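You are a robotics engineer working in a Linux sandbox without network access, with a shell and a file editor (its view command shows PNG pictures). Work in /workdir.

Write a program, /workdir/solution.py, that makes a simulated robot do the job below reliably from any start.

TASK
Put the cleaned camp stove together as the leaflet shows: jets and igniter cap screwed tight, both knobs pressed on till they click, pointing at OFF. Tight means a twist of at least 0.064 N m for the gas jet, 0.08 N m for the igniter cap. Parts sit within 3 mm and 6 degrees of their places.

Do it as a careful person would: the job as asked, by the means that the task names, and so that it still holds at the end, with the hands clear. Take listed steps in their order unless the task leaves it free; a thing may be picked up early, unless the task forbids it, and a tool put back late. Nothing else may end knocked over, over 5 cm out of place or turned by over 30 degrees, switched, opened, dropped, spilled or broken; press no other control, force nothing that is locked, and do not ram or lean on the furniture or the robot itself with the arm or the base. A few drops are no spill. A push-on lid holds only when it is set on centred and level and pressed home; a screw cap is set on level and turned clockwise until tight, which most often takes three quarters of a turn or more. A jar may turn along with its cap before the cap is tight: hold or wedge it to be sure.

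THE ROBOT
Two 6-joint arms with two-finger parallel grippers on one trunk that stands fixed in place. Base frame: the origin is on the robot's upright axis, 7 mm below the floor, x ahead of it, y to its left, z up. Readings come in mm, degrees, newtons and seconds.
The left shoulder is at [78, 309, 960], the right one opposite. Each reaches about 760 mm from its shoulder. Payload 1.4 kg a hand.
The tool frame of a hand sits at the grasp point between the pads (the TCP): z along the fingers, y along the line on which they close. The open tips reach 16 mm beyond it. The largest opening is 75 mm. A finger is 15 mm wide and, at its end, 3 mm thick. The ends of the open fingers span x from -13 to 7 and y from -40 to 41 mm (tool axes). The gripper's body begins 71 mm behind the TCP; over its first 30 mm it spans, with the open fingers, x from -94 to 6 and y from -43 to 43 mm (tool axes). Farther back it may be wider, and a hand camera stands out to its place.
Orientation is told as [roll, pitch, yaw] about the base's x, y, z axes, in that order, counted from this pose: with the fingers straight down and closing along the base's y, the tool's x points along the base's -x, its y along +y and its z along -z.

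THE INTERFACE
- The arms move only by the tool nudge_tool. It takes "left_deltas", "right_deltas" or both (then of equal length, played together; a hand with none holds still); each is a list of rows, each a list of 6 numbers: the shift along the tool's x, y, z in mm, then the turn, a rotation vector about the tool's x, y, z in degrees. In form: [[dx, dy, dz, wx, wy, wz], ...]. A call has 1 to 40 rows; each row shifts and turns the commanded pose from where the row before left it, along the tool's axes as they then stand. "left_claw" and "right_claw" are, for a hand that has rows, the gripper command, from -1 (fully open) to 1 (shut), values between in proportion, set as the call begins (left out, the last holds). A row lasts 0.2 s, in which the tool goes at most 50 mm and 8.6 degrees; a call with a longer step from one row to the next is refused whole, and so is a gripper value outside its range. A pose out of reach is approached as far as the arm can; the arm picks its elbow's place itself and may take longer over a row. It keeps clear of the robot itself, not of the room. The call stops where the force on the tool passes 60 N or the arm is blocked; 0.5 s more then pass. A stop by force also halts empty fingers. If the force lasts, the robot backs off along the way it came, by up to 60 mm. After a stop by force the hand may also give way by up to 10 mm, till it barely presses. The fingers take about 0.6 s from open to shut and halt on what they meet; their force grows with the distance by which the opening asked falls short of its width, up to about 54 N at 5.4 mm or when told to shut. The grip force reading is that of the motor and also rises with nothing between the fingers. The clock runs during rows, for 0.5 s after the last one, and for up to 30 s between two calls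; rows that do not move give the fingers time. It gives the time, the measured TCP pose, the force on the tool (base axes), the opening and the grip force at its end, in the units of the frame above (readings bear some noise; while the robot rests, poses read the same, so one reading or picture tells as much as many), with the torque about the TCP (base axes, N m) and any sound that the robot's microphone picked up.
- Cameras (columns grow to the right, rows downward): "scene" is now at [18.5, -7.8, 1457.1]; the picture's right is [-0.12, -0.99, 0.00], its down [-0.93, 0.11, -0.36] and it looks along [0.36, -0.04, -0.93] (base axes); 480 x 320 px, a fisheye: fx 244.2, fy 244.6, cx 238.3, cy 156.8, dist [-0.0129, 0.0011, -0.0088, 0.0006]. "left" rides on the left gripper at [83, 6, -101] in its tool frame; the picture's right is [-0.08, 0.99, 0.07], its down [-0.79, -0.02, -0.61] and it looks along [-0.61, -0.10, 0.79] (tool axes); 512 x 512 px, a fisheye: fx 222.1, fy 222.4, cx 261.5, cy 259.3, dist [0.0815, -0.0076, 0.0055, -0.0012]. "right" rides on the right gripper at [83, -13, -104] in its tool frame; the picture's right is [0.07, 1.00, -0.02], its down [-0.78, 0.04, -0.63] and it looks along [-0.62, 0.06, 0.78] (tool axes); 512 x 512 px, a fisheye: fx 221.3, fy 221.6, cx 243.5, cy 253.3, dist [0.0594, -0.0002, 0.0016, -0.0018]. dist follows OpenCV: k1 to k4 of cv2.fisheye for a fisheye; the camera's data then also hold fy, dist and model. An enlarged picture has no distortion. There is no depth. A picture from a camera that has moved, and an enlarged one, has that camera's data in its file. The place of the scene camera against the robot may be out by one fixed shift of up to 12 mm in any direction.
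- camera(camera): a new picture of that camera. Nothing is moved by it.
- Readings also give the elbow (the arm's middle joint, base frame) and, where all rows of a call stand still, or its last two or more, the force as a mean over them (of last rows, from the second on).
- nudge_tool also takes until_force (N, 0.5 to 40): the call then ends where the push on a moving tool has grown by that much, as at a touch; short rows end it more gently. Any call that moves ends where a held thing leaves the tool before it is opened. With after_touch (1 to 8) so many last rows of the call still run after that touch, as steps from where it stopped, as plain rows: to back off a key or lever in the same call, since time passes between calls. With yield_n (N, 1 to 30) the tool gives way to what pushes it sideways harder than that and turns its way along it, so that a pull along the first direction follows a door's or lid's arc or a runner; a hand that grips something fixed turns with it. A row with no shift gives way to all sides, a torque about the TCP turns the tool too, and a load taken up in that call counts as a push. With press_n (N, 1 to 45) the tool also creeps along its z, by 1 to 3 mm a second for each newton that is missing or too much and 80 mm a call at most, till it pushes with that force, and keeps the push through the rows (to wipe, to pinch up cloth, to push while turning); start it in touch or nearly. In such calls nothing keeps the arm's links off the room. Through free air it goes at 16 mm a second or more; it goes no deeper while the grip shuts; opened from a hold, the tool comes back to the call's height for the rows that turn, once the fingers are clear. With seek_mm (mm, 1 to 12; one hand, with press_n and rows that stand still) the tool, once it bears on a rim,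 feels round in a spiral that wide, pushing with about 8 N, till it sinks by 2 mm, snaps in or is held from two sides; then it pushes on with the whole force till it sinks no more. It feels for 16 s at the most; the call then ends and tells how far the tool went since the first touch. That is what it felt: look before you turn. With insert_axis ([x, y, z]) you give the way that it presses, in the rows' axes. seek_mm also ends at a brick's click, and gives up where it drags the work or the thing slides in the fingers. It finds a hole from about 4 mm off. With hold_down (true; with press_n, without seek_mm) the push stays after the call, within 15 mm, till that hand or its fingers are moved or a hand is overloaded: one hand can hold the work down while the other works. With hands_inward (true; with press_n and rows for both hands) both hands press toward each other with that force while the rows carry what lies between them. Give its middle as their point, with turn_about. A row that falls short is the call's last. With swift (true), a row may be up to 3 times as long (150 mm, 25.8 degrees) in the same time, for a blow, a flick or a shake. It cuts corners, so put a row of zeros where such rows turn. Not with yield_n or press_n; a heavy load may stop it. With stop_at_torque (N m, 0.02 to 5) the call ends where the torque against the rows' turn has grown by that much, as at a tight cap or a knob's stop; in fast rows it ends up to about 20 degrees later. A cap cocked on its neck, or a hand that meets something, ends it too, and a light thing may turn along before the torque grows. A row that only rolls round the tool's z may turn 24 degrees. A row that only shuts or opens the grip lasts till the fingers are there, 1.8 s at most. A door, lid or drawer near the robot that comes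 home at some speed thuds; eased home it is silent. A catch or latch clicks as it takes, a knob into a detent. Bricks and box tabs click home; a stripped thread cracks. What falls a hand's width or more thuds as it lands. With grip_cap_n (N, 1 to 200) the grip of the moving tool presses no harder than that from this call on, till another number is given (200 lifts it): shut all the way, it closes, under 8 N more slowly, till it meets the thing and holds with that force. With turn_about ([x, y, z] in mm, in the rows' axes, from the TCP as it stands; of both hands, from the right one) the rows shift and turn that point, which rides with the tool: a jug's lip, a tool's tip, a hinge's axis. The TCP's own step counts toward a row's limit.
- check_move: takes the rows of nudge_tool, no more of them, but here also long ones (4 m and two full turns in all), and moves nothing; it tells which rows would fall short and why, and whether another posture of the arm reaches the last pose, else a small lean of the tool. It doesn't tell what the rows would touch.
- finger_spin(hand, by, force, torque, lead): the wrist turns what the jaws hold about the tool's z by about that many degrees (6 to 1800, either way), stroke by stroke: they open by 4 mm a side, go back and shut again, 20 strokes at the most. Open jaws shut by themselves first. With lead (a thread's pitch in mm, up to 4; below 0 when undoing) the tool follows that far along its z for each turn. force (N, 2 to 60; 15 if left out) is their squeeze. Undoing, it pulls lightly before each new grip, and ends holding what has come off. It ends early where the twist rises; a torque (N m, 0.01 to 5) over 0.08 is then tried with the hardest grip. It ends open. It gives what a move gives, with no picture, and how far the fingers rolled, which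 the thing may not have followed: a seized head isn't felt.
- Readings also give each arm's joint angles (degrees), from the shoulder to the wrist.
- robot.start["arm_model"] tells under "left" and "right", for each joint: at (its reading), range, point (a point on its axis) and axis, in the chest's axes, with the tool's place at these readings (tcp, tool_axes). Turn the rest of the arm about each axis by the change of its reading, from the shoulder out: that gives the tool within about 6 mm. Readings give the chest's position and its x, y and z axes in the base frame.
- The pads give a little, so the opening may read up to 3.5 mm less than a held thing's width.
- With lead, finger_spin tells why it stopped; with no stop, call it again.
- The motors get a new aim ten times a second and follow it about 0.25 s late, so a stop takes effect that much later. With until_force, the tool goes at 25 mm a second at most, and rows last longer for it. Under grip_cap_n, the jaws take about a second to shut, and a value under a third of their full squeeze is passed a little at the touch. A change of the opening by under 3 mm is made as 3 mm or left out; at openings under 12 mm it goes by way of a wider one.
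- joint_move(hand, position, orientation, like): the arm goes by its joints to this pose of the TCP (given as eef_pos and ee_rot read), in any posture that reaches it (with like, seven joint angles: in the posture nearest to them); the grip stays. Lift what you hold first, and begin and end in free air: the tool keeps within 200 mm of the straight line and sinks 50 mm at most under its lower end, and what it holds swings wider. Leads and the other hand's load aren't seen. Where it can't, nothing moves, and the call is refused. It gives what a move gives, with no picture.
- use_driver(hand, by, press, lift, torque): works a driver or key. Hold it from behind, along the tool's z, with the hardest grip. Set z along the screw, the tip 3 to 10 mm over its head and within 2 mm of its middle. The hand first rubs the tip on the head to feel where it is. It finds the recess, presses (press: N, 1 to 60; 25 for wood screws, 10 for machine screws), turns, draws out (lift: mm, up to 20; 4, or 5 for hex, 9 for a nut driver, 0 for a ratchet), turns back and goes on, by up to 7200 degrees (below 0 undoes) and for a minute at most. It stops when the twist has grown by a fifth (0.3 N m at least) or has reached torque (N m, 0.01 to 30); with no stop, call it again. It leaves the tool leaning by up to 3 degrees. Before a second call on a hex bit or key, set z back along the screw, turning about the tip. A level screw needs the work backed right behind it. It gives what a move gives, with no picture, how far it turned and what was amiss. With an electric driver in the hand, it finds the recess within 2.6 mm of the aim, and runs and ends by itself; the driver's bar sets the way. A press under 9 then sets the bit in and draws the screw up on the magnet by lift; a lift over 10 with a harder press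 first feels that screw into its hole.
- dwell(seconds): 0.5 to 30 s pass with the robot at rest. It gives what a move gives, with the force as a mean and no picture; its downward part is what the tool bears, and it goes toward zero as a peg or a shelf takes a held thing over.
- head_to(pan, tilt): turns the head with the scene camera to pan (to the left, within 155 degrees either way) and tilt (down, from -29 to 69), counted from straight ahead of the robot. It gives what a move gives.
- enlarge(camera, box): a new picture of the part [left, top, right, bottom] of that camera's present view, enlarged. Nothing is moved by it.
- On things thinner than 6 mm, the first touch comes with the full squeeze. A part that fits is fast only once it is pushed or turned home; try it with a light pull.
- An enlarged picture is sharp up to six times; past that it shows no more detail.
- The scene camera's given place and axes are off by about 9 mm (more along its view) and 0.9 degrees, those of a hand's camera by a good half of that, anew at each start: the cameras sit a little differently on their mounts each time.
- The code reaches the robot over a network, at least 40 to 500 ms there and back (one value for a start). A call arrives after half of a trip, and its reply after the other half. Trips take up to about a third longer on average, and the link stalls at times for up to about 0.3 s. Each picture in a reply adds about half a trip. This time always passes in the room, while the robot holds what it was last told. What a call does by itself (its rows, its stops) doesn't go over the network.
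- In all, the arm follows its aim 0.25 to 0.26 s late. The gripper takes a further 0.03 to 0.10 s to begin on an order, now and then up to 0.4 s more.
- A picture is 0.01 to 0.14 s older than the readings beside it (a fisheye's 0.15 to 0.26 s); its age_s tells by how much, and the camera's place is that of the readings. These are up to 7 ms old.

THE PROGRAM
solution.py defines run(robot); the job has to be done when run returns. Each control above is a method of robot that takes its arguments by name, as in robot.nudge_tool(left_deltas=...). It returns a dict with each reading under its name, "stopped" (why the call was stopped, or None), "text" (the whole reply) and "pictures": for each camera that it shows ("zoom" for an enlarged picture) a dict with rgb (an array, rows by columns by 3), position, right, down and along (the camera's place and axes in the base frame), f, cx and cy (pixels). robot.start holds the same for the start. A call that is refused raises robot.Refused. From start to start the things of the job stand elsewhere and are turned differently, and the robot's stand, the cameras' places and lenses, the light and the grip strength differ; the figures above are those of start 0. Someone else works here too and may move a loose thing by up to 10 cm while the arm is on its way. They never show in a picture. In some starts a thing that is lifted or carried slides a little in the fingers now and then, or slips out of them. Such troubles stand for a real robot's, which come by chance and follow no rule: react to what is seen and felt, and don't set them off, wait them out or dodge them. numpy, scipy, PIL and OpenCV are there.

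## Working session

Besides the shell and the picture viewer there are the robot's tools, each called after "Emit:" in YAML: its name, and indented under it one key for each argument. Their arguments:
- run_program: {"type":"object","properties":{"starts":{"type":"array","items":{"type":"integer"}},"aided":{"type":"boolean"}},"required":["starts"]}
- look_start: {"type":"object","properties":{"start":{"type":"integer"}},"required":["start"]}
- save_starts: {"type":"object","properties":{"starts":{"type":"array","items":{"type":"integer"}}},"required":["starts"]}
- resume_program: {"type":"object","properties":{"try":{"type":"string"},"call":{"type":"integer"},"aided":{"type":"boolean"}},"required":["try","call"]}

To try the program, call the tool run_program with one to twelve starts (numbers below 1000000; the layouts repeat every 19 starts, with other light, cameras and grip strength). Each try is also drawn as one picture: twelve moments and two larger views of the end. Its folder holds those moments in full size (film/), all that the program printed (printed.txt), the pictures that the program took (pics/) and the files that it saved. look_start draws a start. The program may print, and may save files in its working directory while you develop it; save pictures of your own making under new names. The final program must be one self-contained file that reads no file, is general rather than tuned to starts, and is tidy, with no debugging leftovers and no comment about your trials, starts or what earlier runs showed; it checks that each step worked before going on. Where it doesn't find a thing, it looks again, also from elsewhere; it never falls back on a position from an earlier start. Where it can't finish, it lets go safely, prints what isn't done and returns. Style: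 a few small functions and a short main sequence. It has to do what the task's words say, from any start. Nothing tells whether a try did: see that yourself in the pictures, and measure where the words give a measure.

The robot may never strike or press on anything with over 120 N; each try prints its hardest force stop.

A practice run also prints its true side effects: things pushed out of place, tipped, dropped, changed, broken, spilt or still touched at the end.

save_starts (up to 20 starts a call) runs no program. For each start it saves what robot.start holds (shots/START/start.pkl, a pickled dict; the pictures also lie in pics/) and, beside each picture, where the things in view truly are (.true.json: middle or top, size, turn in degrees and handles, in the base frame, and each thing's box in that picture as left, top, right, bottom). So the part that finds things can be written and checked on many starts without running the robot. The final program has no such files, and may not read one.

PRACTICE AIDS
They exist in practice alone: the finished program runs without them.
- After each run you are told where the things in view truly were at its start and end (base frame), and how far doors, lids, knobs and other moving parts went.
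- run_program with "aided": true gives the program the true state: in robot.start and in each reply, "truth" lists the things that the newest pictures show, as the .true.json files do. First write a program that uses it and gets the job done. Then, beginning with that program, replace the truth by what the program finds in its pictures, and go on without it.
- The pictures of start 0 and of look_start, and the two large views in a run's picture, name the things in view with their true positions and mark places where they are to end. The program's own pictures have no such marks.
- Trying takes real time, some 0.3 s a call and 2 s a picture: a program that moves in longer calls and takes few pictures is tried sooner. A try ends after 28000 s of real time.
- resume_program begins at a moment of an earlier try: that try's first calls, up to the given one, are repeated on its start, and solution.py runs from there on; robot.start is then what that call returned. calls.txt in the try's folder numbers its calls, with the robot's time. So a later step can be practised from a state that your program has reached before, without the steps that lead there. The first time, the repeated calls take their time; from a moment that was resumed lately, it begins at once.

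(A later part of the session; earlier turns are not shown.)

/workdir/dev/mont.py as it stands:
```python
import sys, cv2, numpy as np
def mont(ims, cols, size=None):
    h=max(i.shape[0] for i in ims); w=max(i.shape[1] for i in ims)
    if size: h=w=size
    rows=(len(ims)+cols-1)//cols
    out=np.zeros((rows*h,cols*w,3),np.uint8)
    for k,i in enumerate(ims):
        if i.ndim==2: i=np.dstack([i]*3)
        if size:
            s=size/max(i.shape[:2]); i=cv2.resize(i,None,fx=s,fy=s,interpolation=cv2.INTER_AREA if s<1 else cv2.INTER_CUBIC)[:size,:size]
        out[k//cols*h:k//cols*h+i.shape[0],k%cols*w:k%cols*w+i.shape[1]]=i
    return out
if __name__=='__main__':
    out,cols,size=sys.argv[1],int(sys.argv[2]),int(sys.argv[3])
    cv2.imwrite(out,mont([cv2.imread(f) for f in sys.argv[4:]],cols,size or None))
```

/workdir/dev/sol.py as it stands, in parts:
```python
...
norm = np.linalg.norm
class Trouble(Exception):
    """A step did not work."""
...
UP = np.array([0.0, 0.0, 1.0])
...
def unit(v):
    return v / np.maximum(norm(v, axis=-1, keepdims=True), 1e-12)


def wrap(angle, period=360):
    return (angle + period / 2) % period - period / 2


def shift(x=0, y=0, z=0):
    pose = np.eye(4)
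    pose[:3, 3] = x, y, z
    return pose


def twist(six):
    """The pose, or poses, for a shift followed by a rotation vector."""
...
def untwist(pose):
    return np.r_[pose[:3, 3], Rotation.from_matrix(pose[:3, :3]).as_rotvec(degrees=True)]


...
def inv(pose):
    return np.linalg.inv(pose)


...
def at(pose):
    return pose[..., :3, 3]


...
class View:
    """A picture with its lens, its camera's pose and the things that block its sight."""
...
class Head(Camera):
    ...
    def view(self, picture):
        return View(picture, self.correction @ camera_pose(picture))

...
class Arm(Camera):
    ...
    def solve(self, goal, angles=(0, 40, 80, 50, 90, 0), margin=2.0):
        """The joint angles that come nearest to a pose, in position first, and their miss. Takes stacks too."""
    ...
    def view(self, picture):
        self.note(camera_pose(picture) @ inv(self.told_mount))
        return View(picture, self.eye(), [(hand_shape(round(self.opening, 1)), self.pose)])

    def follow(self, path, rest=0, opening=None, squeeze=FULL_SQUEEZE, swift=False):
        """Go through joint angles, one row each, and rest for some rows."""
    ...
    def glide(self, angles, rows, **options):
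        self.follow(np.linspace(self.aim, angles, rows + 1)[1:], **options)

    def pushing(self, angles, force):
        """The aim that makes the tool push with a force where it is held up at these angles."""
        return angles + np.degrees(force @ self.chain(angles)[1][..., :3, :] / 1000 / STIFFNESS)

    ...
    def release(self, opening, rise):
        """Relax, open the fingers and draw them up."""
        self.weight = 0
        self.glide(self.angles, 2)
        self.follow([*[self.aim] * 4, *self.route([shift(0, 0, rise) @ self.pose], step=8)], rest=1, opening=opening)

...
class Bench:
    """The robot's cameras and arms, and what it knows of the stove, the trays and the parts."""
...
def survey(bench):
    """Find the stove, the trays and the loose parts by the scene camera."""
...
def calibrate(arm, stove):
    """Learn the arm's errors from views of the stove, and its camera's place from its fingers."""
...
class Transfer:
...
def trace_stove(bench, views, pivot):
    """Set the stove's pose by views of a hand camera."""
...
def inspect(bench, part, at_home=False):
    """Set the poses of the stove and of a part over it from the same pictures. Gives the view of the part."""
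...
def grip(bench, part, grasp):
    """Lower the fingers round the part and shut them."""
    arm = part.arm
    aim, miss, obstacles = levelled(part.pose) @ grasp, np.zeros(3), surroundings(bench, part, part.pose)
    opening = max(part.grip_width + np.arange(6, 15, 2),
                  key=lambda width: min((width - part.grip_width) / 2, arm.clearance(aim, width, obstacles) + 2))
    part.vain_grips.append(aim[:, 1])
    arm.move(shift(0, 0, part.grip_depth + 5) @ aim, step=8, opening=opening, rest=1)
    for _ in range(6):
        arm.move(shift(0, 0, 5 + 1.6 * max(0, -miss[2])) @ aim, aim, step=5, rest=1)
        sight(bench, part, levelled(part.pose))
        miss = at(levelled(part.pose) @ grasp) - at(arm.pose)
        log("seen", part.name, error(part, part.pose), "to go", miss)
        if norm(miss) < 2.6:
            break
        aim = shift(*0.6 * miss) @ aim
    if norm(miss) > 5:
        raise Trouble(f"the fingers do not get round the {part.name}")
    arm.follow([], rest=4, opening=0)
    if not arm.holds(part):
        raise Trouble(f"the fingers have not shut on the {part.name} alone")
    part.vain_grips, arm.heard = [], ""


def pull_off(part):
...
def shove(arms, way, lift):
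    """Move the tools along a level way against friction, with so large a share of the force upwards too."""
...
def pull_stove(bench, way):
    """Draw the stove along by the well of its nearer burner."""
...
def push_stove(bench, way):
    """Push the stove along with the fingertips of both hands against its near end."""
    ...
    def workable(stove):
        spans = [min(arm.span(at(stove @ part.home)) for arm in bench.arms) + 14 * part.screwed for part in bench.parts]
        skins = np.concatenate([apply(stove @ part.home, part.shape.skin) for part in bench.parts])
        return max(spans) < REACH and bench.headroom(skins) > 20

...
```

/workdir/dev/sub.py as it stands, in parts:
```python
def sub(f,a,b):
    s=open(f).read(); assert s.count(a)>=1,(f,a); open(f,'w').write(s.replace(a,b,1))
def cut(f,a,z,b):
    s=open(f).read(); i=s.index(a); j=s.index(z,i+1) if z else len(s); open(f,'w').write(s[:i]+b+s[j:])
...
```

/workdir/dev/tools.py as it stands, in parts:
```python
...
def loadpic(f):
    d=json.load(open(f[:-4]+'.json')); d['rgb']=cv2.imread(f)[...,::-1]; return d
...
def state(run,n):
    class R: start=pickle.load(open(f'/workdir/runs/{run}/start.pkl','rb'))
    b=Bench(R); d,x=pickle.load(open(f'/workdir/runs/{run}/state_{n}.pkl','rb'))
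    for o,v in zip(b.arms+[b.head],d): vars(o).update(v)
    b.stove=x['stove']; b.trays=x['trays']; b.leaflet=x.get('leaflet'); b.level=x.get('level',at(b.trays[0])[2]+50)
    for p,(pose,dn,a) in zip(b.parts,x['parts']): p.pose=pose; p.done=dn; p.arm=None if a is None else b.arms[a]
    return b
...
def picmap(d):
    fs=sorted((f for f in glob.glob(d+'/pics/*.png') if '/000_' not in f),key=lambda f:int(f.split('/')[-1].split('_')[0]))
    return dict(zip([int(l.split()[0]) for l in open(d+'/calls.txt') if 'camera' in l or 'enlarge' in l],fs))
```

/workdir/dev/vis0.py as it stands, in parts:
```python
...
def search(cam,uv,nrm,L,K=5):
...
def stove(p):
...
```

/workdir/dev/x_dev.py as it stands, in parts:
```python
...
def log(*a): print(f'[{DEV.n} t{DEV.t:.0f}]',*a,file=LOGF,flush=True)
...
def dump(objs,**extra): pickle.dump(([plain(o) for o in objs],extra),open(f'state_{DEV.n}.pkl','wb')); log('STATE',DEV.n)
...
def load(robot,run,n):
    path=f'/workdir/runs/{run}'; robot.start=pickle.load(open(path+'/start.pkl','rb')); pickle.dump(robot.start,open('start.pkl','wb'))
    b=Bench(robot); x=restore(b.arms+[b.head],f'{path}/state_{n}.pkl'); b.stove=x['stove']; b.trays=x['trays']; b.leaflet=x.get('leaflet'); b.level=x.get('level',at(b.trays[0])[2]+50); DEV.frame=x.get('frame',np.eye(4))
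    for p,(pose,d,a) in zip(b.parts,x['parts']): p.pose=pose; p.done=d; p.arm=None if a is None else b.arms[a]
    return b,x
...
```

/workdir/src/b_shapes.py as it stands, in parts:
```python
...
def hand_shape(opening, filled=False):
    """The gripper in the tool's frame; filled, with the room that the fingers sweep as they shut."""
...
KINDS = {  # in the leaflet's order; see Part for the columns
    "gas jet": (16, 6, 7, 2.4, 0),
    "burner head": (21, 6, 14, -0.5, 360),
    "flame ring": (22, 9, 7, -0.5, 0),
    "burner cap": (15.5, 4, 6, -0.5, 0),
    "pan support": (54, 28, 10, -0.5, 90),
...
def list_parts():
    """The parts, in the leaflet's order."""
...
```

```bash
cd /workdir && cat src/g_job.py
```

```text
# ----------------------------------------------------------------- the job

REACH = 635  # the farthest from a shoulder's upright axis that a hand can work


def shove(arms, way, lift):
    """Move the tools along a level way against friction, with so large a share of the force upwards too."""
    starts, force, gone, heading = [arm.pose for arm in arms], 4, 0, unit(way)
    for _ in range(40):
        ahead = min(gone + 15, norm(way) + 2)
        for arm, start in zip(arms, starts):
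            angles = arm.solve(shift(*ahead * heading) @ start, arm.angles)[0]
            arm.glide(arm.pushing(angles, force / len(arms) * (heading + lift * UP)), 4, rest=1)
        moves = np.array([at(arm.pose) - at(start) for arm, start in zip(arms, starts)])
        log("shove", round(force, 1), moves.ravel(), *map(ft, arms))
        gone = moves.mean(axis=0) @ heading
        force += 0.15 * (ahead - gone)
        if gone > norm(way) - 2 or np.abs(moves[:, 2]).max() > 12 or force > 40:
            break
    for arm in arms:
        arm.glide(arm.angles, 6)


def pull_stove(bench, way):
    """Draw the stove along by the well of its nearer burner."""
    x, _, bore, _, _ = min(BURNERS.values(), key=lambda burner: apply(bench.stove, (burner[0], 0, 0))[0])
    well, opening = apply(bench.stove, (x, 0, 0)), 2 * bore + 22
    points = bench.obstacles()
    arm, pose = easiest_reach(bench.arms, well, (opening - 8, opening), points[norm(points - well, axis=1) > bore + 7])
    grasp = inv(bench.stove) @ pose
    log("PULL", arm.name, tool_numbers(pose), way)
    travel(bench, arm, shift(0, 0, 35) @ pose, opening=opening)
    trace_stove(bench, [arm.wide_view()], well)
    arm.move(shift(0, 0, 28) @ bench.stove @ grasp, bench.stove @ grasp, step=5)
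    arm.glide(arm.pushing(arm.aim, -6 * UP), 3)
    arm.follow([], rest=3, opening=0)
    shove([arm], way, lift=0.55)
    arm.release(opening, 35)


def push_stove(bench, way):
    """Push the stove along with the fingertips of both hands against its near end."""
    near = -185 * np.sign(way @ bench.stove[:3, 0])
    points = sorted(apply(bench.stove, [(near, -106, -33), (near, 44, -33)]), key=lambda point: -point[1])
    for arm, point in zip(bench.arms, points):
        yaws, lean = arm.heading(point) * np.arange(0.6, 1.1, 0.1), np.clip((arm.span(point) - 190) / 4, 10, 40)
        _, pose = easiest_reach([arm], point, (10, 10), bench.obstacles(), yaws, [lean - 5, lean])
        log("PUSH", arm.name, tool_numbers(pose), way)
        travel(bench, arm, pose, opening=10)
        arm.move(shift(*14 * unit(way)) @ pose, step=5)
    try:
        shove(bench.arms, way, lift=0)
    finally:
        for arm in bench.arms:
            arm.move(shift(*-25 * unit(way)) @ arm.pose, step=10)


def bring_within_reach(bench):
    """Draw the stove towards the robot, just so far that a hand can work at each of its places."""
    def workable(stove):
        spans = [min(arm.span(at(stove @ part.home)) for arm in bench.arms) + 14 * part.screwed for part in bench.parts]
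        skins = np.concatenate([apply(stove @ part.home, part.shape.skin) for part in bench.parts])
        return max(spans) < REACH and bench.headroom(skins) > 20

    for _ in range(4):
        for arm in bench.arms:
            calibrate(arm, bench.stove)
        pull = next((pull for pull in range(0, 160, 2) if workable(shift(-pull) @ bench.stove)), 0)
        if pull <= 6:
            return
        pull_stove(bench, np.array([-pull - 2.0, 0, 0]))
        survey(bench)
    raise Trouble("the stove does not come within reach")


def return_stove(bench, place):
    """Push the stove back to where it stood."""
    for _ in range(3):
        survey(bench)
        way = (place - at(bench.stove)) * (1, 1, 0)
        if norm(way) < 42:
            return
        push_stove(bench, way)
    raise Trouble("the stove is not back in its place")


def fetch(bench, part):
    """Bring a part to its home, by way of stopovers if need be, and keep hold of it. Tells whether it was loose."""
    for detour in (2, 20, np.inf):
        transfer = plan_transfer(bench, part, detour)
        part.arm = transfer.arm
        approach(bench, part, transfer.grasp)
        grip(bench, part, transfer.grasp)
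        if not lift(bench, part):
            return False
        if transfer.spot is None:
            seat(bench, part, transfer.turn)
            return True
        set_down(bench, part, transfer.spot @ transfer.turn)


def check(bench, part, height=0):
    """Make sure that the part, let go, sits in its place, or so high over it."""
    orient(inspect(bench, part, at_home=True), part)
    aside, above, askew = misplacement(bench, part)
    log("RESTS" if height else "LEFT", part.name, rel(bench, part))
    if np.hypot(aside, max(above - height, 0)) > 2.6 or askew > 3.5:
        raise Trouble(f"the {part.name} sits badly")


def install(bench, part):
    """Put a part on, fasten it and check how it sits."""
    loose = fetch(bench, part)
    if part.screwed and loose:
        run_down(bench, part)
    if part.screwed:
        tighten(bench, part)
    let_go(part)
    if part.kind == "gas knob" and loose and not part.arm.clicked:
        check(bench, part, part.rest)
        press_on(bench, part)
    check(bench, part)


def put_back(bench, part):
    """Empty the hand safely: on a free spot, unless the part is in its place."""
    aside, above, _ = misplacement(bench, part)
    if part.arm.holds(part) and part.arm.reading("finger_force") > 15 and (aside > 8 or above > part.rest + 4):
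        with suppress(Trouble):
            set_down(bench, part, free_spot(bench, part, yaw_of(part.pose), [part.arm]))
    with suppress(Trouble):
        let_go(part)


def assemble(bench):
    for part in sorted(bench.parts, key=lambda part: (list(KINDS).index(part.kind), -at(bench.stove @ part.home)[0])):
        if part.done: continue
        for tries_left in reversed(range(5)):
            save(bench)
            try:
                install(bench, part)
                part.done = True
                break
            except Trouble as trouble:
                log("TROUBLE", trouble)
                if part.arm:
                    put_back(bench, part)
                if not tries_left:
                    raise
                survey(bench)


def run(robot):
    bench = Bench(robot)
    try:
        for arm in bench.arms:
            arm.halt()
        survey(bench)
        place = at(bench.stove)
        bring_within_reach(bench)
        sort_twins(bench)
        assemble(bench)
        return_stove(bench, place)
    except (Trouble, robot.Refused) as trouble:
        undone = ", ".join(part.name for part in bench.parts if not part.done)
        print(f"Stopped because {trouble}. Not put on: {undone or 'nothing'}.")
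        with suppress(Trouble, robot.Refused):
            bench.clear()
```

```bash
cd /workdir && cat dev/x_dev.py dev/x_a.py dev/x_c.py dev/sub.py dev/build.py; cat dev/S2 dev/T dev/R dev/M; cat dev/t_knob.py; sed -n 1,80p dev/tools.py; ls; ls dev; ls runs | tail -15
```

```text
# ---- development harness
import pickle,sys,os,time,json
np.set_printoptions(precision=2,suppress=True,linewidth=200)
LOGF=open('log.txt','w'); os.makedirs('dbg',exist_ok=True)
def log(*a): print(f'[{DEV.n} t{DEV.t:.0f}]',*a,file=LOGF,flush=True)
class DEV: n=0; t=0; k=0; truth={}; robot=None; depth=0; frame=np.eye(4); sc=[]
class Spy:
    def __init__(s,robot): s.r=robot; s.start=robot.start; s.Refused=robot.Refused; DEV.robot=s
    def __getattr__(s,name):
        f=getattr(s.r,name)
        def g(**kw):
            try: r=f(**kw)
            except s.Refused as e: log('REFUSED',name,str(e)[:300]); raise
            DEV.n+=1; DEV.t=r.get('time_s',DEV.t)
            if r.get('truth'): DEV.truth=r['truth']
            if name not in('camera','enlarge'):
                extra=[l for l in r['text'].split('\n') if l and not l.startswith(('time_s','left_','right_','chest','head pan','left joints','right joints','stops so far'))]
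                if extra: log('  TEXT',name,' / '.join(extra)[:400])
            return r
        return g
def true_pose(t):
    n=t['name']; P=shift(t['centre'][0],t['centre'][1],t['foot_top_z'][0])@spin(t['yaw'])
    if n=='camp stove': return P@shift(0,18.3,50)
    if 'head' in n: return P@shift(-3.5,-3.5,0)
    return P
def truth(name,near=None):
    c=[t for t in DEV.truth if t['name'].endswith(name)]
    return true_pose(min(c,key=lambda t:0 if near is None else norm(at(true_pose(t))-near))) if c else None
def draw(view,items,col=(255,0,255)):
    img=np.uint8(np.clip(view.rgb,0,255))[...,::-1].copy()
    for shape,pose in items:
        p,w=shape.outline(apply(inv(pose),at(view.pose))); P=apply(pose,p); W=w@pose[:3,:3].T
        ok=view.covers(view.project(P))&~view.blocked(P); P,W=P[ok],W[ok]
        uv=view.project(P); t=unit(view.project(P+.05*W)-uv)*1.0
        for u,d in zip(uv,t): cv2.line(img,tuple(np.round((u-d)*16).astype(int)),tuple(np.round((u+d)*16).astype(int)),col,1,cv2.LINE_AA,4)
    return img
def spied(f):
    def g(views,shape,pose,*a,**k):
        DEV.depth+=1
        try: P,sc=f(views,shape,pose,*a,**k)
        finally: DEV.depth-=1
        if not DEV.depth:
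            DEV.k+=1; DEV.sc.append(sc); who=sys._getframe(1).f_code.co_name
            log(f'  fit#{DEV.k}',who,f'{sc:.2f}',untwist(about(-at(pose),P@inv(pose))))
            for i,v in enumerate(views):
                im=draw(v,[(shape,P)]); cv2.putText(im,f'{DEV.k} c{DEV.n} {who} {sc:.2f}',(4,16),0,.55,(0,255,255),2); cv2.imwrite(f'dbg/{DEV.k:04d}_{i}.jpg',im)
        return P,sc
    return g
fit=spied(fit); hunt=spied(hunt)
def plain(o): return {k:v for k,v in vars(o).items() if isinstance(v,(np.ndarray,float,int,bool,dict)) or v is None}
def dump(objs,**extra): pickle.dump(([plain(o) for o in objs],extra),open(f'state_{DEV.n}.pkl','wb')); log('STATE',DEV.n)
def restore(objs,path):
    d,extra=pickle.load(open(path,'rb')); DEV.n=int(path.split('_')[-1][:-4])
    for o,x in zip(objs,d): vars(o).update(x)
    return extra
def error(part,pose):
    pose=DEV.frame@pose; T=truth(part.kind,at(pose))
    if T is None: return None
    e=np.r_[at(pose)-at(T),wrap(yaw_of(pose)-yaw_of(T),part.period) if part.period else 0,tilt_of(pose)]
    return e.round(1)
def save(bench,**extra): dump(bench.arms+[bench.head],stove=bench.stove,trays=bench.trays,leaflet=bench.leaflet,level=bench.level,frame=DEV.frame,parts=[(p.pose,p.done,p.arm and bench.arms.index(p.arm)) for p in bench.parts],**extra)
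def load(robot,run,n):
    path=f'/workdir/runs/{run}'; robot.start=pickle.load(open(path+'/start.pkl','rb')); pickle.dump(robot.start,open('start.pkl','wb'))
    b=Bench(robot); x=restore(b.arms+[b.head],f'{path}/state_{n}.pkl'); b.stove=x['stove']; b.trays=x['trays']; b.leaflet=x.get('leaflet'); b.level=x.get('level',at(b.trays[0])[2]+50); DEV.frame=x.get('frame',np.eye(4))
    for p,(pose,d,a) in zip(b.parts,x['parts']): p.pose=pose; p.done=d; p.arm=None if a is None else b.arms[a]
    return b,x
def anchor(stove):
    T=truth('camp stove')
    if T is not None: DEV.frame=T@inv(stove); return 'ANCHOR',untwist(inv(stove)@T)
def quiet(f):
    def g(*a,**k):
        DEV.depth+=1
        try: return f(*a,**k)
        finally: DEV.depth-=1
    return g
spot=quiet(spot)
def rel(b,p,turn=np.eye(4)):
    T=truth(p.kind,at(p.pose)); S=truth('camp stove')
    g=untwist(inv(b.stove@p.home)@p.pose@inv(turn))
    return f'gap {g.round(1)} true {untwist(inv(S@p.home)@T).round(1)[[0,1,2,5]] if T is not None and S is not None else None} sc {np.array(DEV.sc[-2:])}'
def ft(a): return f"F {a.reading('force')} M {a.reading('moment')} lag {(a.sent-a.read).round(2)} open {a.opening} ff {a.reading('finger_force')}"
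_run=run
def run(robot):
    pickle.dump(robot.start,open('start.pkl','wb')); _run(Spy(robot))
def run(robot):
    robot=Spy(robot); b,x=load(robot,'036_start34',701)
    assemble(b); return_stove(b,at(b.stove)+(62,0,0))
def sub(f,a,b):
    s=open(f).read(); assert s.count(a)>=1,(f,a); open(f,'w').write(s.replace(a,b,1))
def cut(f,a,z,b):
    s=open(f).read(); i=s.index(a); j=s.index(z,i+1) if z else len(s); open(f,'w').write(s[:i]+b+s[j:])
A,B,C,D,E,F,G=[f'/workdir/src/{n}.py' for n in('a_geometry','b_shapes','c_vision','d_arm','e_survey','f_handle','g_job')]
import glob,sys
def source(): return '\n\n'.join(open(f).read() for f in sorted(glob.glob('/workdir/src/*.py')))
if __name__=='__main__':
    s=source(); open('/workdir/dev/sol.py','w').write(s)
    for f in sys.argv[1:]: s+='\n\n'+open(f'/workdir/dev/{f}.py').read()
    open('/workdir/solution.py','w').write(s); compile(s,'solution.py','exec')
#!/bin/bash
# S2 run-prefix : troubles only
for d in /workdir/runs/$1*; do echo == $(basename $d) "hovers $(grep -c hover $d/log.txt) stopovers $(grep -c STOPOVER $d/log.txt)"; grep "TROUBLE\|TEXT\|REFUSED" $d/log.txt | grep -v "heard: snap$" | sed 's/  */ /g; s/; the commanded pose is now the measured one//; s/ TEXT nudge_tool//; s/ t[0-9]*\]/]/; s/ hand out of reach, approached as far as the arm can//' | cut -c1-140; done
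#!/usr/bin/env python3
import re,glob,sys
for f in sorted(glob.glob(f'/workdir/runs/{sys.argv[1]}*/log.txt')):
    s=f.split('/')[-2]+' '
    for l in open(f):
        m=re.search(r'(lowered|tight|LEFT).*true \[(.*?)\]',l)
        if m:
            y=float(m[2].split()[-1])
            if m[1]=='lowered': y0=y
            elif m[1]=='LEFT' and ('jet' in l or 'igniter' in l): s+=f'{(y-y0+180)%360-180:.0f} '
    print(s)
#!/bin/bash
# R run from to : log lines between calls
awk -F'[][ ]' -v a=$2 -v b=$3 '$2>=a && $2<=b' runs/$1/log.txt | sed 's/  */ /g; s/\[ /[/g; s/ \]/]/g' | cut -c1-${4:-200}
#!/bin/bash
# M run cols size n_i ...
r=$1; c=$2; s=$3; shift 3; f=""; for k in "$@"; do n=${k%_*}; i=0; [[ $k == *_* ]] && i=${k#*_}; f="$f runs/$r/dbg/$(printf %04d $n)_$i.jpg"; done; python3 dev/mont.py /tmp/m.png $c $s $f
from t_prof import *
X=[x for x in D if 'knob' in x['name'] and x['stage'] in('lowered','LEFT')]
S=[]
for x in X:
    p,v,T,ray=setup(x); T=x['stove']@p.home@twist(np.r_[x['g'][:3],0,0,wrap(x['t'][3])]); S.append((v,T))
def knob(q):
    az,a0,a1,aw,w,l,top,r,h,c=q
    k=Shape(BLACK,1.5).turned(pin(17,h,c)).block((-w,-l,9),(w,l,top),r); k.pitch=.7
    return k.loop(np.array([(-aw,a0,az),(aw,a0,az),(0,a1,az)]))
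def ev(q):
    k=knob(q); r=[]
    for v,T in S:
        Q,s=fit([v],k,T,(3,3,3,1,1,8),(1,.5,.25),apply(T,(0,0,13))); r.append((yaw_of(inv(T)@Q),s))
    r=np.array(r); return np.array([np.sqrt((r[:,0]**2).mean()),np.abs(r[:,0]).max(),100*r[:,1].mean()])
if __name__=='__main__':
    q=np.array(eval(sys.argv[1]),float); print(ev(q))
    Q=[q+s*np.eye(len(q))[i] for i in range(len(q)) for s in (-.3,.3)]
    R=Pool(2).map(ev,Q)
    for i,n in enumerate('az a0 a1 aw w l top r h c'.split()): print(n,R[2*i],R[2*i+1])
import sys,pickle,glob,time
sys.path.insert(0,'/workdir/dev')
import build
exec(compile(build.source(),'sol','exec'))
from mont import mont
np.set_printoptions(precision=2,suppress=True,linewidth=180)
def draw(view,items,scale=1,col=(255,0,255),img=None):
    if img is None: img=cv2.resize(np.uint8(np.clip(view.rgb,0,255)),None,fx=scale,fy=scale,interpolation=cv2.INTER_CUBIC)[...,::-1].copy()
    for shape,pose in items:
        p,w=shape.outline(apply(inv(pose),at(view.pose))); P=apply(pose,p); W=w@pose[:3,:3].T
        ok=view.covers(view.project(P))&~view.blocked(P); P,W=P[ok],W[ok]
        uv=view.project(P); t=unit(view.project(P+.05*W)-uv)*1.0
        for u,d in zip((uv+.5)*scale-.5,t):
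            cv2.line(img,tuple(np.round((u-d)*16).astype(int)),tuple(np.round((u+d)*16).astype(int)),col,1,cv2.LINE_AA,4)
    return img
def true_pose(t):
    n=t['name']; P=shift(t['centre'][0],t['centre'][1],t['foot_top_z'][0])@spin(t['yaw'])
    if n=='camp stove': return P@shift(0,18.3,50)
    if 'head' in n: return P@shift(-3.5,-3.5,0)
    return P
import json
def loadpic(f):
    d=json.load(open(f[:-4]+'.json')); d['rgb']=cv2.imread(f)[...,::-1]; return d
def fake(start):
    class R: pass
    R.start=pickle.load(open(f'/workdir/shots/{start}/start.pkl','rb')); return R
def state(run,n):
    class R: start=pickle.load(open(f'/workdir/runs/{run}/start.pkl','rb'))
    b=Bench(R); d,x=pickle.load(open(f'/workdir/runs/{run}/state_{n}.pkl','rb'))
    for o,v in zip(b.arms+[b.head],d): vars(o).update(v)
    b.stove=x['stove']; b.trays=x['trays']; b.leaflet=x.get('leaflet'); b.level=x.get('level',at(b.trays[0])[2]+50)
    for p,(pose,dn,a) in zip(b.parts,x['parts']): p.pose=pose; p.done=dn; p.arm=None if a is None else b.arms[a]
    return b
log=print
def triangulate(obs,guess=(700,0,850)):
    r=least_squares(lambda p:np.concatenate([v.project(p[None])[0]-uv for v,uv in obs]).astype(float),np.array(guess,float),diff_step=1e-3,x_scale=10); return r.x,np.abs(r.fun).max()

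def picmap(d):
    fs=sorted((f for f in glob.glob(d+'/pics/*.png') if '/000_' not in f),key=lambda f:int(f.split('/')[-1].split('_')[0]))
    return dict(zip([int(l.split()[0]) for l in open(d+'/calls.txt') if 'camera' in l or 'enlarge' in l],fs))
__pycache__
dev
pics
runs
shots
solution.py
src
start0
L
M
R
S
S2
T
__pycache__
ba.py
build.py
held.pkl
lib0.py
mont.py
parts0.py
replay.py
sol.py
stoveviews.pkl
sub.py
t_bias.py
t_cal.py
t_cal2.py
t_cal3.py
t_col.py
t_data.py
t_fing.py
t_hunt.py
t_id.py
t_k.py
t_k2.py
t_knob.py
t_lay.py
t_mark.py
t_ortho.py
t_parts.py
t_plan.py
t_prof.py
t_r.py
t_refit.py
t_scene.py
t_sm.py
t_spot.py
t_spot2.py
t_tray.py
t_tray2.py
t_x.py
tools.py
vis0.py
x_a.py
x_b.py
x_c.py
x_dev.py
x_id.py
x_s.py
x_scene.py
039_start72
039_start76
039_start9
040_start15
040_start58
040_start59
040_start60
040_start62
040_start76
040_start78
040_start80
040_start85
040_start86
040_start91
040_start95
```

```bash
cd /workdir && grep -n "PULL\|shove\|TEXT\|TROUBLE" runs/040_start78/log.txt | head -40 | cut -c1-260; cat runs/040_start78/printed.txt | head; for d in runs/040_*; do echo $d; grep "PULL\|shove" $d/log.txt | awk '/PULL/{print} /shove/{l=$0; n++} END{print n}' | cut -c1-200; done
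```

```text
37:[42 t84] PULL right [ 573.21 -104.56  816.96   -0.    -25.     40.  ] [-84.   0.   0.]
41:[49 t96] shove 4 [-3.93  4.1   3.22] F [ 9.7 -0.4 -4.2] M [0.34 0.18 0.13] lag [ 1.21 -1.58  1.64  5.8  -0.65  1.16] open 50.8 ff 55.3
42:[50 t98] shove 5.7 [-5.01  4.72  3.37] F [13.9  1.2 -4.4] M [0.44 0.29 0.19] lag [ 1.54 -1.7   1.58  9.12 -1.17  1.4 ] open 50.8 ff 54.7
43:[51 t100] shove 7.7 [-5.66  5.31  3.29] F [11.9 -0.4 -6.9] M [0.52 0.26 0.18] lag [ 1.82 -1.8   1.52 11.87 -1.95  1.68] open 50.8 ff 55.3
44:[52 t102] shove 9.9 [-6.43  5.9   3.34] F [14.4 -0.7 -7.7] M [0.58 0.27 0.21] lag [ 2.11 -1.88  1.5  14.52 -2.68  1.99] open 50.8 ff 55.1
45:[53 t103] shove 12.0 [-6.61  6.77  3.82] F [19.1  0.6 -8. ] M [0.57 0.39 0.3 ] lag [ 2.34 -2.14  1.95 16.8  -3.55  2.27] open 50.8 ff 54.9
46:[54 t105] shove 14.3 [-7.2   7.18  3.71] F [ 19.8   0.1 -10.8] M [0.44 0.08 0.07] lag [ 2.67 -2.27  2.   19.37 -4.21  2.64] open 50.8 ff 54.5
47:[55 t107] shove 16.4 [-8.01  7.64  3.96] F [ 19.    1.2 -11.4] M [ 0.36 -0.21  0.08] lag [ 2.93 -2.52  2.44 21.47 -5.1   2.88] open 50.8 ff 54.7
48:[56 t108] shove 18.5 [-11.54   8.63   4.05] F [ 19.1   0.5 -10.9] M [ 0.37 -0.35 -0.08] lag [ 3.06 -2.6   2.62 23.29 -5.93  2.75] open 50.8 ff 55.2
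49:[57 t110] shove 20.3 [-18.67   9.31   4.49] F [ 22.5  -0.7 -11.4] M [ 0.55 -0.12  0.  ] lag [ 3.06 -2.66  3.06 24.05 -6.88  2.53] open 50.8 ff 55.6
50:[58 t112] shove 21.4 [-27.08   9.16   4.18] F [ 20.2   0.8 -11.2] M [ 0.32 -0.34 -0.09] lag [ 3.18 -2.47  2.73 25.54 -7.51  2.7 ] open 50.8 ff 54.8
51:[59 t113] shove 22.4 [-37.6    9.31   5.12] F [ 24.8   1.2 -10.2] M [ 0.34 -0.25  0.05] lag [ 3.18 -2.31  2.96 25.41 -8.14  2.82] open 50.8 ff 54.7
52:[60 t115] shove 23.1 [-49.9    9.33   4.58] F [20.1  0.3 -9.8] M [ 0.38 -0.34  0.23] lag [ 3.13 -2.29  3.14 25.6  -8.63  3.32] open 50.6 ff 54.1
53:[61 t116] shove 23.5 [-63.44   8.41   5.23] F [22.1 -1.6 -9.4] M [ 0.4  -0.11  0.5 ] lag [ 3.26 -2.05  3.24 25.36 -8.29  5.84] open 49.9 ff 50.1
54:[62 t118]   TEXT nudge_tool stopped in row 4 (right hand): the held thing left the tool; the commanded pose is now the measured one
55:[64 t121]   TEXT nudge_tool stopped in row 8 (right hand): the held thing left the tool; the commanded pose is now the measured one
Stopped because stopped in row 4 (right hand): the held thing left the tool; the commanded pose is now the measured one. Not put on: small gas jet, large gas jet, small burner head, large burner head, small flame ring, large flame ring, small burner cap, large burner cap, small pan support, large pan support, igniter cap, small gas knob, large gas knob.
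runs/040_start15
[43 t82] PULL right [ 532.14 -113.08  818.45   -0.    -25.     30.  ] [-64.   0.   0.]
11
runs/040_start58

runs/040_start59
[43 t82] PULL right [ 559.53 -105.93  810.73   -0.    -25.     40.  ] [-80.   0.   0.]
11
runs/040_start60

runs/040_start62

runs/040_start76
[42 t99] PULL right [498.94 -42.93 810.22   0.   -20.    40.  ] [-38.   0.   0.]
9
runs/040_start78
[42 t84] PULL right [ 573.21 -104.56  816.96   -0.    -25.     40.  ] [-84.   0.   0.]
13
runs/040_start80
[43 t84] PULL left [450.11 120.43 826.83   0.     0.   -90.  ] [-26.   0.   0.]
8
runs/040_start85
[43 t81] PULL left [444.43  30.94 828.19   0.   -10.     0.  ] [-14.   0.   0.]
4
runs/040_start86
[41 t84] PULL right [537.07 -40.73 826.3    0.   -30.    30.  ] [-84.   0.   0.]
12
runs/040_start91
[42 t92] PULL right [ 532.01 -117.44  820.45   -0.    -25.     30.  ] [-62.   0.   0.]
11
runs/040_start95
[43 t87] PULL right [496.62 -51.52 831.71   0.   -20.    40.  ] [-40.   0.   0.]
4
```

```bash
cd /workdir && cat dev/t_prof.py dev/t_data.py; nproc; free -g | head -2; du -sh runs
```

```text
from tools import *
from multiprocessing import Pool
D=pickle.load(open('held.pkl','rb')); P={p.name:p for p in list_parts()}
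def setup(x):
    p=P[x['name']]; v=View(loadpic(x['f']),x['eye'],[(hand_shape(round(x['opening'],1)),x['hand']),(STOVE,x['stove'])]+[(P[n].shape,x['stove']@P[n].home) for n in x['done']])
    est=x['stove']@p.home@twist(x['g']); ray=unit(apply(est,(0,0,p.height/2))-at(v.pose)); e=x['stove'][:3,:3]@np.r_[x['g'][:2]-x['t'][:2],0]
    return p,v,shift(*-(e@ray)/(ray[:2]@ray[:2])*ray)@est,ray
def study(name):
    X=[setup(x) for x in D if name in x['name'] and x['stage']=='hover'][:24]+[setup(x) for x in D if name in x['name'] and x['stage']=='LEFT'][:12]
    el=BURNERS[name.split()[0]][4] if 'head' in name else 999
    def groups(pts):
        re_=norm(pts[:,:2]-el,axis=1); ear=(re_<9.6)&(pts[:,2]>12)&(pts[:,2]<19)&((np.abs(re_-9)<.01)|(np.abs(re_-3.8)<.01)); q=pts[:,:2]-el*ear[:,None]; r=norm(q,axis=1)
        return [(int(e),round(a,1),round(z,2)) for e,a,z in zip(ear,r,pts[:,2])],np.c_[unit(q),0*r]
    sh=X[0][0].shape; circles=sorted(set(groups(sh.edges[sh.edges[:,6]==0,:3])[0])); keys=circles+sorted({(e,r,-1) for e,r,z in circles}); d=np.zeros((len(keys),2)); poses=[x[2] for x in X]
    for blur in (.6,.5,.4,.3,.25,.25,.25,.25):
        H=np.eye(d.size)*4; g=-4*d.ravel(); keep=[]; cnt=np.zeros(len(keys)); tr=np.zeros(len(keys))
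        for (p,v,T,ray),Q in zip(X,poses):
            t=Trace(v,sh,Q,blur); ks,rad=groups(t.points); i=np.array([keys.index(k) if k in keys else keys.index((k[0],k[1],-1)) for k in ks])
            t.points=t.points+rad*d[i,:1]+UP*d[i,1:]; piv=apply(Q,(0,0,10)); gap,w,rate=t.match(Q,piv)
            B=np.zeros((len(i),d.size)); B[np.arange(len(i)),2*i]=((rad@Q[:3,:3].T)*rate[:,:3]).sum(1); B[np.arange(len(i)),2*i+1]=rate[:,:3]@Q[:3,2]
            K=np.diag([.1,.1,.1,4,4,1.]); K[:3,:3]+=200*np.outer(ray,ray); c=untwist(about(-piv,Q@inv(T)))
            A=np.linalg.inv((rate.T*w)@rate+K); a=(rate.T*w)@gap-K@c; C=(rate.T*w)@B
            H+=(B.T*w)@B-C.T@A@C; g+=(B.T*w)@gap-C.T@A@a; keep.append((A,a,C,piv)); np.add.at(cnt,i,1); np.add.at(tr,i,w)
        s=np.linalg.solve(H,g); d+=1.2*s.reshape(-1,2)
        poses=[about(piv,twist(1.2*A@(a-C@s)))@Q for (A,a,C,piv),Q in zip(keep,poses)]
    return name+'\n'+'\n'.join(f'  {k[0]} r{k[1]:5.1f} z{k[2]:5.1f}  dr {x[0]:5.2f} dz {x[1]:5.2f} n {n/len(X):.0f} trust {w/n:.2f}' for k,x,n,w in zip(keys,d,cnt,tr) if n>len(X)/2)
if __name__=='__main__':
    print(*Pool(2).map(study,sys.argv[1:]),sep='\n')
from tools import *
import re,os
from multiprocessing import Pool
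def one(d):
    D=[]; pm=picmap(d)
    for l in open(d+'/log.txt'):
        m=re.search(r'STATE (\d+)',l)
        if m: b=state(os.path.basename(d),int(m[1]))
        m=re.search(r'PLAN (.*) (left|right) .*HOME \[(.*?)\]',l)
        if m: name,an=m[1],m[2]; lean=-float(m[3].split()[4]); cnt=0
        m=re.search(r'^\[(\d+).*(hover|lowered|LEFT|RESTS).*gap \[(.*?)\] true \[(.*?)\]',l)
        if not m: continue
        cnt+=1; n=int(m[1]); off=m[2] in('LEFT','RESTS')
        if cnt>2 and not off or 'support' in name: continue
        p=[q for q in b.parts if q.name==name][0]; arm=b.arms[an=='right']
        arm.reply=dict(arm.reply); arm.reply[an+'_opening']=p.grip_width+(9 if off else -1.3)
        vs=[arm.view(loadpic(pm[k])) for k in(n-1,n)]; g=np.array(m[3].split(),float); t=np.array(m[4].split(),float)
        if np.abs(g[3:5]).max()>2: continue
        try:
            for _ in range(2):
                p.pose=b.stove@p.home@twist(g); trace_stove(b,vs,at(p.pose))
        except Trouble: continue
        D.append(dict(name=name,f=pm[n],fw=pm[n-1],stage=m[2],lean=lean,eye=vs[1].pose,eyew=vs[0].pose,hand=arm.pose,opening=arm.opening,g=g,t=t,stove=b.stove,done=[q.name for q in b.parts if q.done]))
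    return D
D=sum(Pool(2).map(one,sorted(glob.glob('/workdir/runs/03[68]*'))),[])
pickle.dump(D,open('held.pkl','wb')); print(len(D))
2
               total        used        free      shared  buff/cache   available
Mem:               3           0           2           0           1           3
9.7G	runs
```

```bash
cd /workdir && cat > /tmp/e.py <<'EOF'
from sub import *
cut(G,'def shove','def pull_stove','''def shove(arms, way, lift):
    """Move the tools along a level way against friction, with so large a share of the force upwards too."""
    starts, width = [arm.pose for arm in arms], arms[0].opening
    force, gone, heading = 4, 0, unit(way)
    for _ in range(40):
        ahead = min(gone + 15, norm(way) + 2)
        for arm, start in zip(arms, starts):
            angles = arm.solve(shift(*ahead * heading) @ start, arm.angles)[0]
            arm.glide(arm.pushing(angles, force / len(arms) * (heading + lift * UP)), 4, rest=1)
        moves = np.array([at(arm.pose) - at(start) for arm, start in zip(arms, starts)])
        log("shove", round(force, 1), moves.ravel(), *map(ft, arms))
        gone = moves.mean(axis=0) @ heading
        force += 0.15 * (ahead - gone)
        slipping = np.abs(moves[:, 2]).max() > 12 or arms[0].opening < width - 0.5
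        if gone > norm(way) - 2 or slipping or force > 40:
            break
    for arm in arms:
        arm.glide(arm.angles, 6)


''')
sub(G,'''    arm.follow([], rest=3, opening=0)
    shove([arm], way, lift=0.55)
    arm.release(opening, 35)
''','''    try:
        arm.follow([], rest=4, opening=0)
        shove([arm], way, lift=0.55)
    finally:
        arm.release(opening, 35)
''')
cut(G,'    for _ in range(4):\n        for arm in bench.arms:\n            calibrate','    raise Trouble("the stove does not come','''    for _ in range(6):
        with suppress(Trouble):
            for arm in bench.arms:
                calibrate(arm, bench.stove)
            pull = next((pull for pull in range(0, 160, 2) if workable(shift(-pull) @ bench.stove)), 0)
            if pull <= 6:
                return
            pull_stove(bench, np.array([-pull - 2.0, 0, 0]))
        survey(bench)
''')
sub(G,'''    for _ in range(3):
        survey(bench)
        way =''','''    for _ in range(4):
        survey(bench)
        way =''')
sub(G,'''        push_stove(bench, way)
''','''        with suppress(Trouble):
            push_stove(bench, way)
''')
EOF
PYTHONPATH=dev python3 /tmp/e.py
for d in runs/039_* runs/040_*; do grep "shove" $d/log.txt | sed 's/.*shove \([0-9.]*\) .*open \([0-9.]*\) ff.*/\1:\2/' | tr '\n' ' '; echo; done
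```

```text
4:50.6 4.7:50.6 4.7:50.5 5.1:50.3 5.1:50.2 4:9.4 5.2:9.5 5.8:9.5 6.1:9.5 5.6:9.5 
4:50.8 5.7:50.8 7.8:50.8 9.6:50.8 11.4:50.8 12.7:50.8 13.5:50.8 13.9:50.8 14.3:50.6 14.7:50.6 14.9:50.6 4:9.2 6.2:9.0 8.3:9.0 10.5:9.0 12.7:9.0 14.9:9.0 17.1:9.0 19.3:9.2 4:9.0 6.2:9.0 8.3:9.0 10.5:9.0 12.7:9.0 14.9:9.0 17.1:9.0 19.3:9.0 19.8:9.0 20.4:9.2 21.0:9.2 21.7:9.0 22.9:9.2 
4:42.8 6.0:42.8 7.6:42.8 8.4:42.8 8.8:42.8 9.1:42.8 9.5:42.7 9.5:42.7 4:10.4 6.2:10.4 8.3:10.4 8.9:10.4 10.4:10.4 11.1:10.4 11.9:10.4 12.8:10.4 13.5:10.4 14.1:10.4 
4:42.8 5.2:42.8 6.5:42.8 7.4:42.8 
4:50.6 5.3:50.6 6.0:50.6 
4:42.9 6.0:42.9 8.0:42.9 9.6:42.7 10.6:42.7 11.2:42.7 11.3:42.7 11.6:42.7 11.5:42.7 4:9.1 6.1:9.1 8.3:9.0 10.5:9.0 12.7:9.0 14.9:9.1 16.5:9.1 18.2:9.1 18.2:9.1 19.4:9.1 19.7:9.1 20.2:9.1 20.7:9.1 

4:50.7 4.0:50.7 3.6:50.7 3.5:50.7 3.5:50.7 3.5:50.7 
4:42.5 5.5:42.9 7.2:42.5 8.5:42.5 9.9:42.5 10.5:42.5 
4:50.8 5.8:50.8 7.7:50.8 8.9:50.8 9.4:50.5 9.9:50.5 10.1:50.5 4:50.5 5.3:50.5 6.6:50.5 7.8:50.5 8.5:50.5 9.1:50.2 4:9.7 6.0:9.7 8.2:9.7 10.3:9.7 12.1:9.7 12.9:9.7 13.2:9.7 14.3:9.7 14.4:9.7 14.5:9.7 
4:42.7 5.8:42.7 7.9:42.7 10.0:42.7 12.2:42.7 14.3:42.7 16.3:42.7 16.7:42.7 17.3:42.7 

4:50.6 4.7:50.5 5.0:50.5 5.2:50.3 5.2:50.2 4:9.0 4.1:9.0 4.3:9.0 4.3:9.0 4.9:9.0 5.2:8.9 

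4:50.7 3.9:50.7 3.5:50.7 3.4:50.7 3.2:50.7 4:10.2 3.9:10.5 3.6:10.5 3.3:10.5 3.3:10.5 3.4:10.5 


4:42.7 5.8:42.7 7.9:42.7 10.1:42.7 12.2:42.7 14.4:42.7 15.6:42.7 16.5:42.7 17.1:42.7 
4:50.8 5.7:50.8 7.7:50.8 9.9:50.8 12.0:50.8 14.3:50.8 16.4:50.8 18.5:50.8 20.3:50.8 21.4:50.8 22.4:50.8 23.1:50.6 23.5:49.9 
4:42.9 5.8:42.9 7.9:42.9 10.1:42.9 12.1:42.9 14.2:42.9 15.8:42.9 16.9:42.6 
4:50.8 5.5:50.8 6.6:50.8 7.5:50.8 
4:42.8 4.1:42.8 3.6:42.8 3.3:42.8 2.9:42.8 3.0:42.8 4:9.3 3.7:9.3 3.1:9.3 2.7:9.3 2.6:9.3 2.8:9.3 
4:50.8 4.6:50.8 5.0:50.8 5.3:50.8 5.2:50.8 4:9.8 4.5:9.8 4.6:9.8 4.5:9.8 4.4:9.8 4.5:9.8 
4:42.8 5.1:42.8 6.0:42.8 6.6:42.8 
```

```bash
cd /workdir/dev && cat > t_data2.py <<'EOF'
from tools import *
import re,os
def one(d):
    D=[]; pm=picmap(d)
    for l in open(d+'/log.txt'):
        m=re.search(r'STATE (\d+)',l)
        if m: sn=int(m[1]); b=state(os.path.basename(d),sn)
        m=re.search(r'PLAN (.*) (left|right) .*HOME \[(.*?)\]',l)
        if m: name,an=m[1],m[2]; lean=-float(m[3].split()[4]); cnt=0
        m=re.search(r'^\[(\d+).*(hover|lowered|LEFT|RESTS|regrip).*gap \[(.*?)\] true \[(.*?)\] sc \[(.*?)\]',l)
        if not m: continue
        cnt+=1; n=int(m[1]); off=m[2] in('LEFT','RESTS','regrip')
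        if m[2]=='regrip' and cnt%5 or cnt>2 and not off: continue
        p=[q for q in b.parts if q.name==name][0]; arm=b.arms[an=='right']
        arm.reply=dict(arm.reply); arm.reply[an+'_opening']=p.grip_width+(9 if off else -1.3)
        vs=[arm.view(loadpic(pm[k])) for k in(n-1,n)]; g=np.array(m[3].split(),float); t=np.array(m[4].split(),float)
        D.append(dict(run=os.path.basename(d),sn=sn,n=n,arm=an,name=name,f=pm[n],fw=pm[n-1],stage=m[2],lean=lean,eye=vs[1].pose,eyew=vs[0].pose,hand=arm.pose,opening=arm.opening,g=g,t=t,stove=b.stove,trays=b.trays,parts=[(q.pose,q.done) for q in b.parts]))
    return D
from multiprocessing import Pool
D=sum(Pool(2).map(one,sorted(glob.glob('/workdir/runs/040*'))+sorted(glob.glob('/workdir/runs/039*'))),[])
pickle.dump(D,open('insp.pkl','wb')); print(len(D))
EOF
time OMP_NUM_THREADS=1 python3 t_data2.py
```

```text
989
real	0m21.241s
user	0m34.369s
sys	0m1.873s
```

```bash
cd /workdir && sed -i 's/arms\[0\].opening < width - 0.5/arms[0].opening < width - 0.65/' src/g_job.py && cd dev && cat > t_insp.py <<'EOF'
import tools
from tools import *
from multiprocessing import Pool
D=pickle.load(open('insp.pkl','rb'))
class FA:
    def __init__(s,x): s.x=x
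    def mk(s,f,e): return View(loadpic(f),e,[(hand_shape(round(s.x['opening'],1)),s.x['hand'])])
    def wide_view(s): s.w=s.mk(s.x['fw'],s.x['eyew']); return s.w
    def close_view(s,*a): s.c=s.mk(s.x['f'],s.x['eye']); return s.c
def mkb(x):
    b=Bench.__new__(Bench); b.parts=tools.PARTS; b.stove=x['stove']; b.trays=x['trays']
    for p,(pose,d) in zip(b.parts,x['parts']): p.pose=pose; p.done=d
    p=[q for q in b.parts if q.name==x['name']][0]; p.arm=FA(x); return b,p
tools.PARTS=list_parts()
def one(x):
    tools.RANDOM=np.random.default_rng(x['n'])
    b,p=mkb(x); home=x['stage'] in('LEFT','RESTS','regrip'); SC=[]
    h=tools.hunt
    def hh(*a,**k):
        r=h(*a,**k); SC.append((a[1] is tools.STOVE,r[1])); return r
    tools.hunt=hh
    try:
        if not home:
            p.pose=b.stove@p.home@twist(x['g']); trace_stove(b,[p.arm.wide_view(),p.arm.close_view()],at(p.pose)); p.pose=b.stove@p.home@twist(x['g'])
        inspect(b,p,home)
    except Trouble as e: return np.full(8,np.nan),None
    finally: tools.hunt=h
    g=untwist(inv(b.stove@p.home)@p.pose); t=x['t']
    return np.r_[g[:3]-t[:3],wrap(g[5]-t[3],p.period) if p.period else 0,g[3:5],[s for k,s in SC if k][-1],[s for k,s in SC if not k][0]],(b.stove,p.pose)
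def report(X,tag=None):
    R=Pool(2).map(one,X,4); E=np.array([r[0] for r in R])
    if tag: pickle.dump((X,R),open(f'/tmp/{tag}.pkl','wb'))
    for k in KINDS:
        for st in(('hover','lowered'),('LEFT','RESTS','regrip')):
            i=[j for j,x in enumerate(X) if k in x['name'] and x['stage'] in st]
            if not i: continue
            e=E[i]; bad=np.isnan(e[:,0]).sum(); e=e[~np.isnan(e[:,0])]; a=norm(e[:,:2],axis=1)
            print(f'{k:12} {st[0]:6} n{len(i):3} fail {bad} aside med {np.median(a):.2f} p95 {np.percentile(a,95):.2f} max {a.max():.1f} z {np.median(e[:,2]):.2f}±{e[:,2].std():.2f} yaw {e[:,3].std():.2f} stove {np.median(e[:,6]):.2f}/{e[:,6].min():.2f} part {np.median(e[:,7]):.2f}/{e[:,7].min():.2f}')
    return E
if __name__=='__main__': report(D,'base')
EOF
time OMP_NUM_THREADS=1 python3 t_insp.py
```

```text
Still running in the background as job /tmp/bash_jobs.1000/3ca816421e8b (pid 11651).
```

```bash
top -bn1 | head -15; cat /tmp/bash_jobs.1000/3ca816421e8b/std*
```

```text
top - 14:04:08 up 11:36,  0 users,  load average: 2.10, 2.18, 1.87
Tasks: 85 total, 3 running, 82 sleep, 0 d-sleep, 0 stopped, 0 zombie
%Cpu(s): 97.7 us,  2.3 sy,  0.0 ni,  0.0 id,  0.0 wa,  0.0 hi,  0.0 si,  0.0 st 
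MiB Mem :   3984.7 total,   2856.6 free,    702.4 used,    721.0 buff/cache     
MiB Swap:      0.0 total,      0.0 free,      0.0 used.   3282.3 avail Mem 

  PID USER      PR  NI    VIRT    RES    SHR S  %CPU  %MEM     TIME+ COMMAND
11657 agent     20   0  600688 181724  22584 R  97.0   4.5  19:35.82 python3.13
11656 agent     20   0  595596 176564  22584 R  92.1   4.3  19:36.06 python3.13
    1 root      10 -10   66644  14516   9960 S   0.0   0.4   3:44.10 process_a+
    2 root      20   0       0      0      0 S   0.0   0.0   0:00.00 kthreadd
    3 root      20   0       0      0      0 S   0.0   0.0   0:00.00 pool_work+
    4 root       0 -20       0      0      0 I   0.0   0.0   0:00.00 kworker/R+
    5 root       0 -20       0      0      0 I   0.0   0.0   0:00.00 kworker/R+
    6 root       0 -20       0      0      0 I   0.0   0.0   0:00.00 kworker/R+
```

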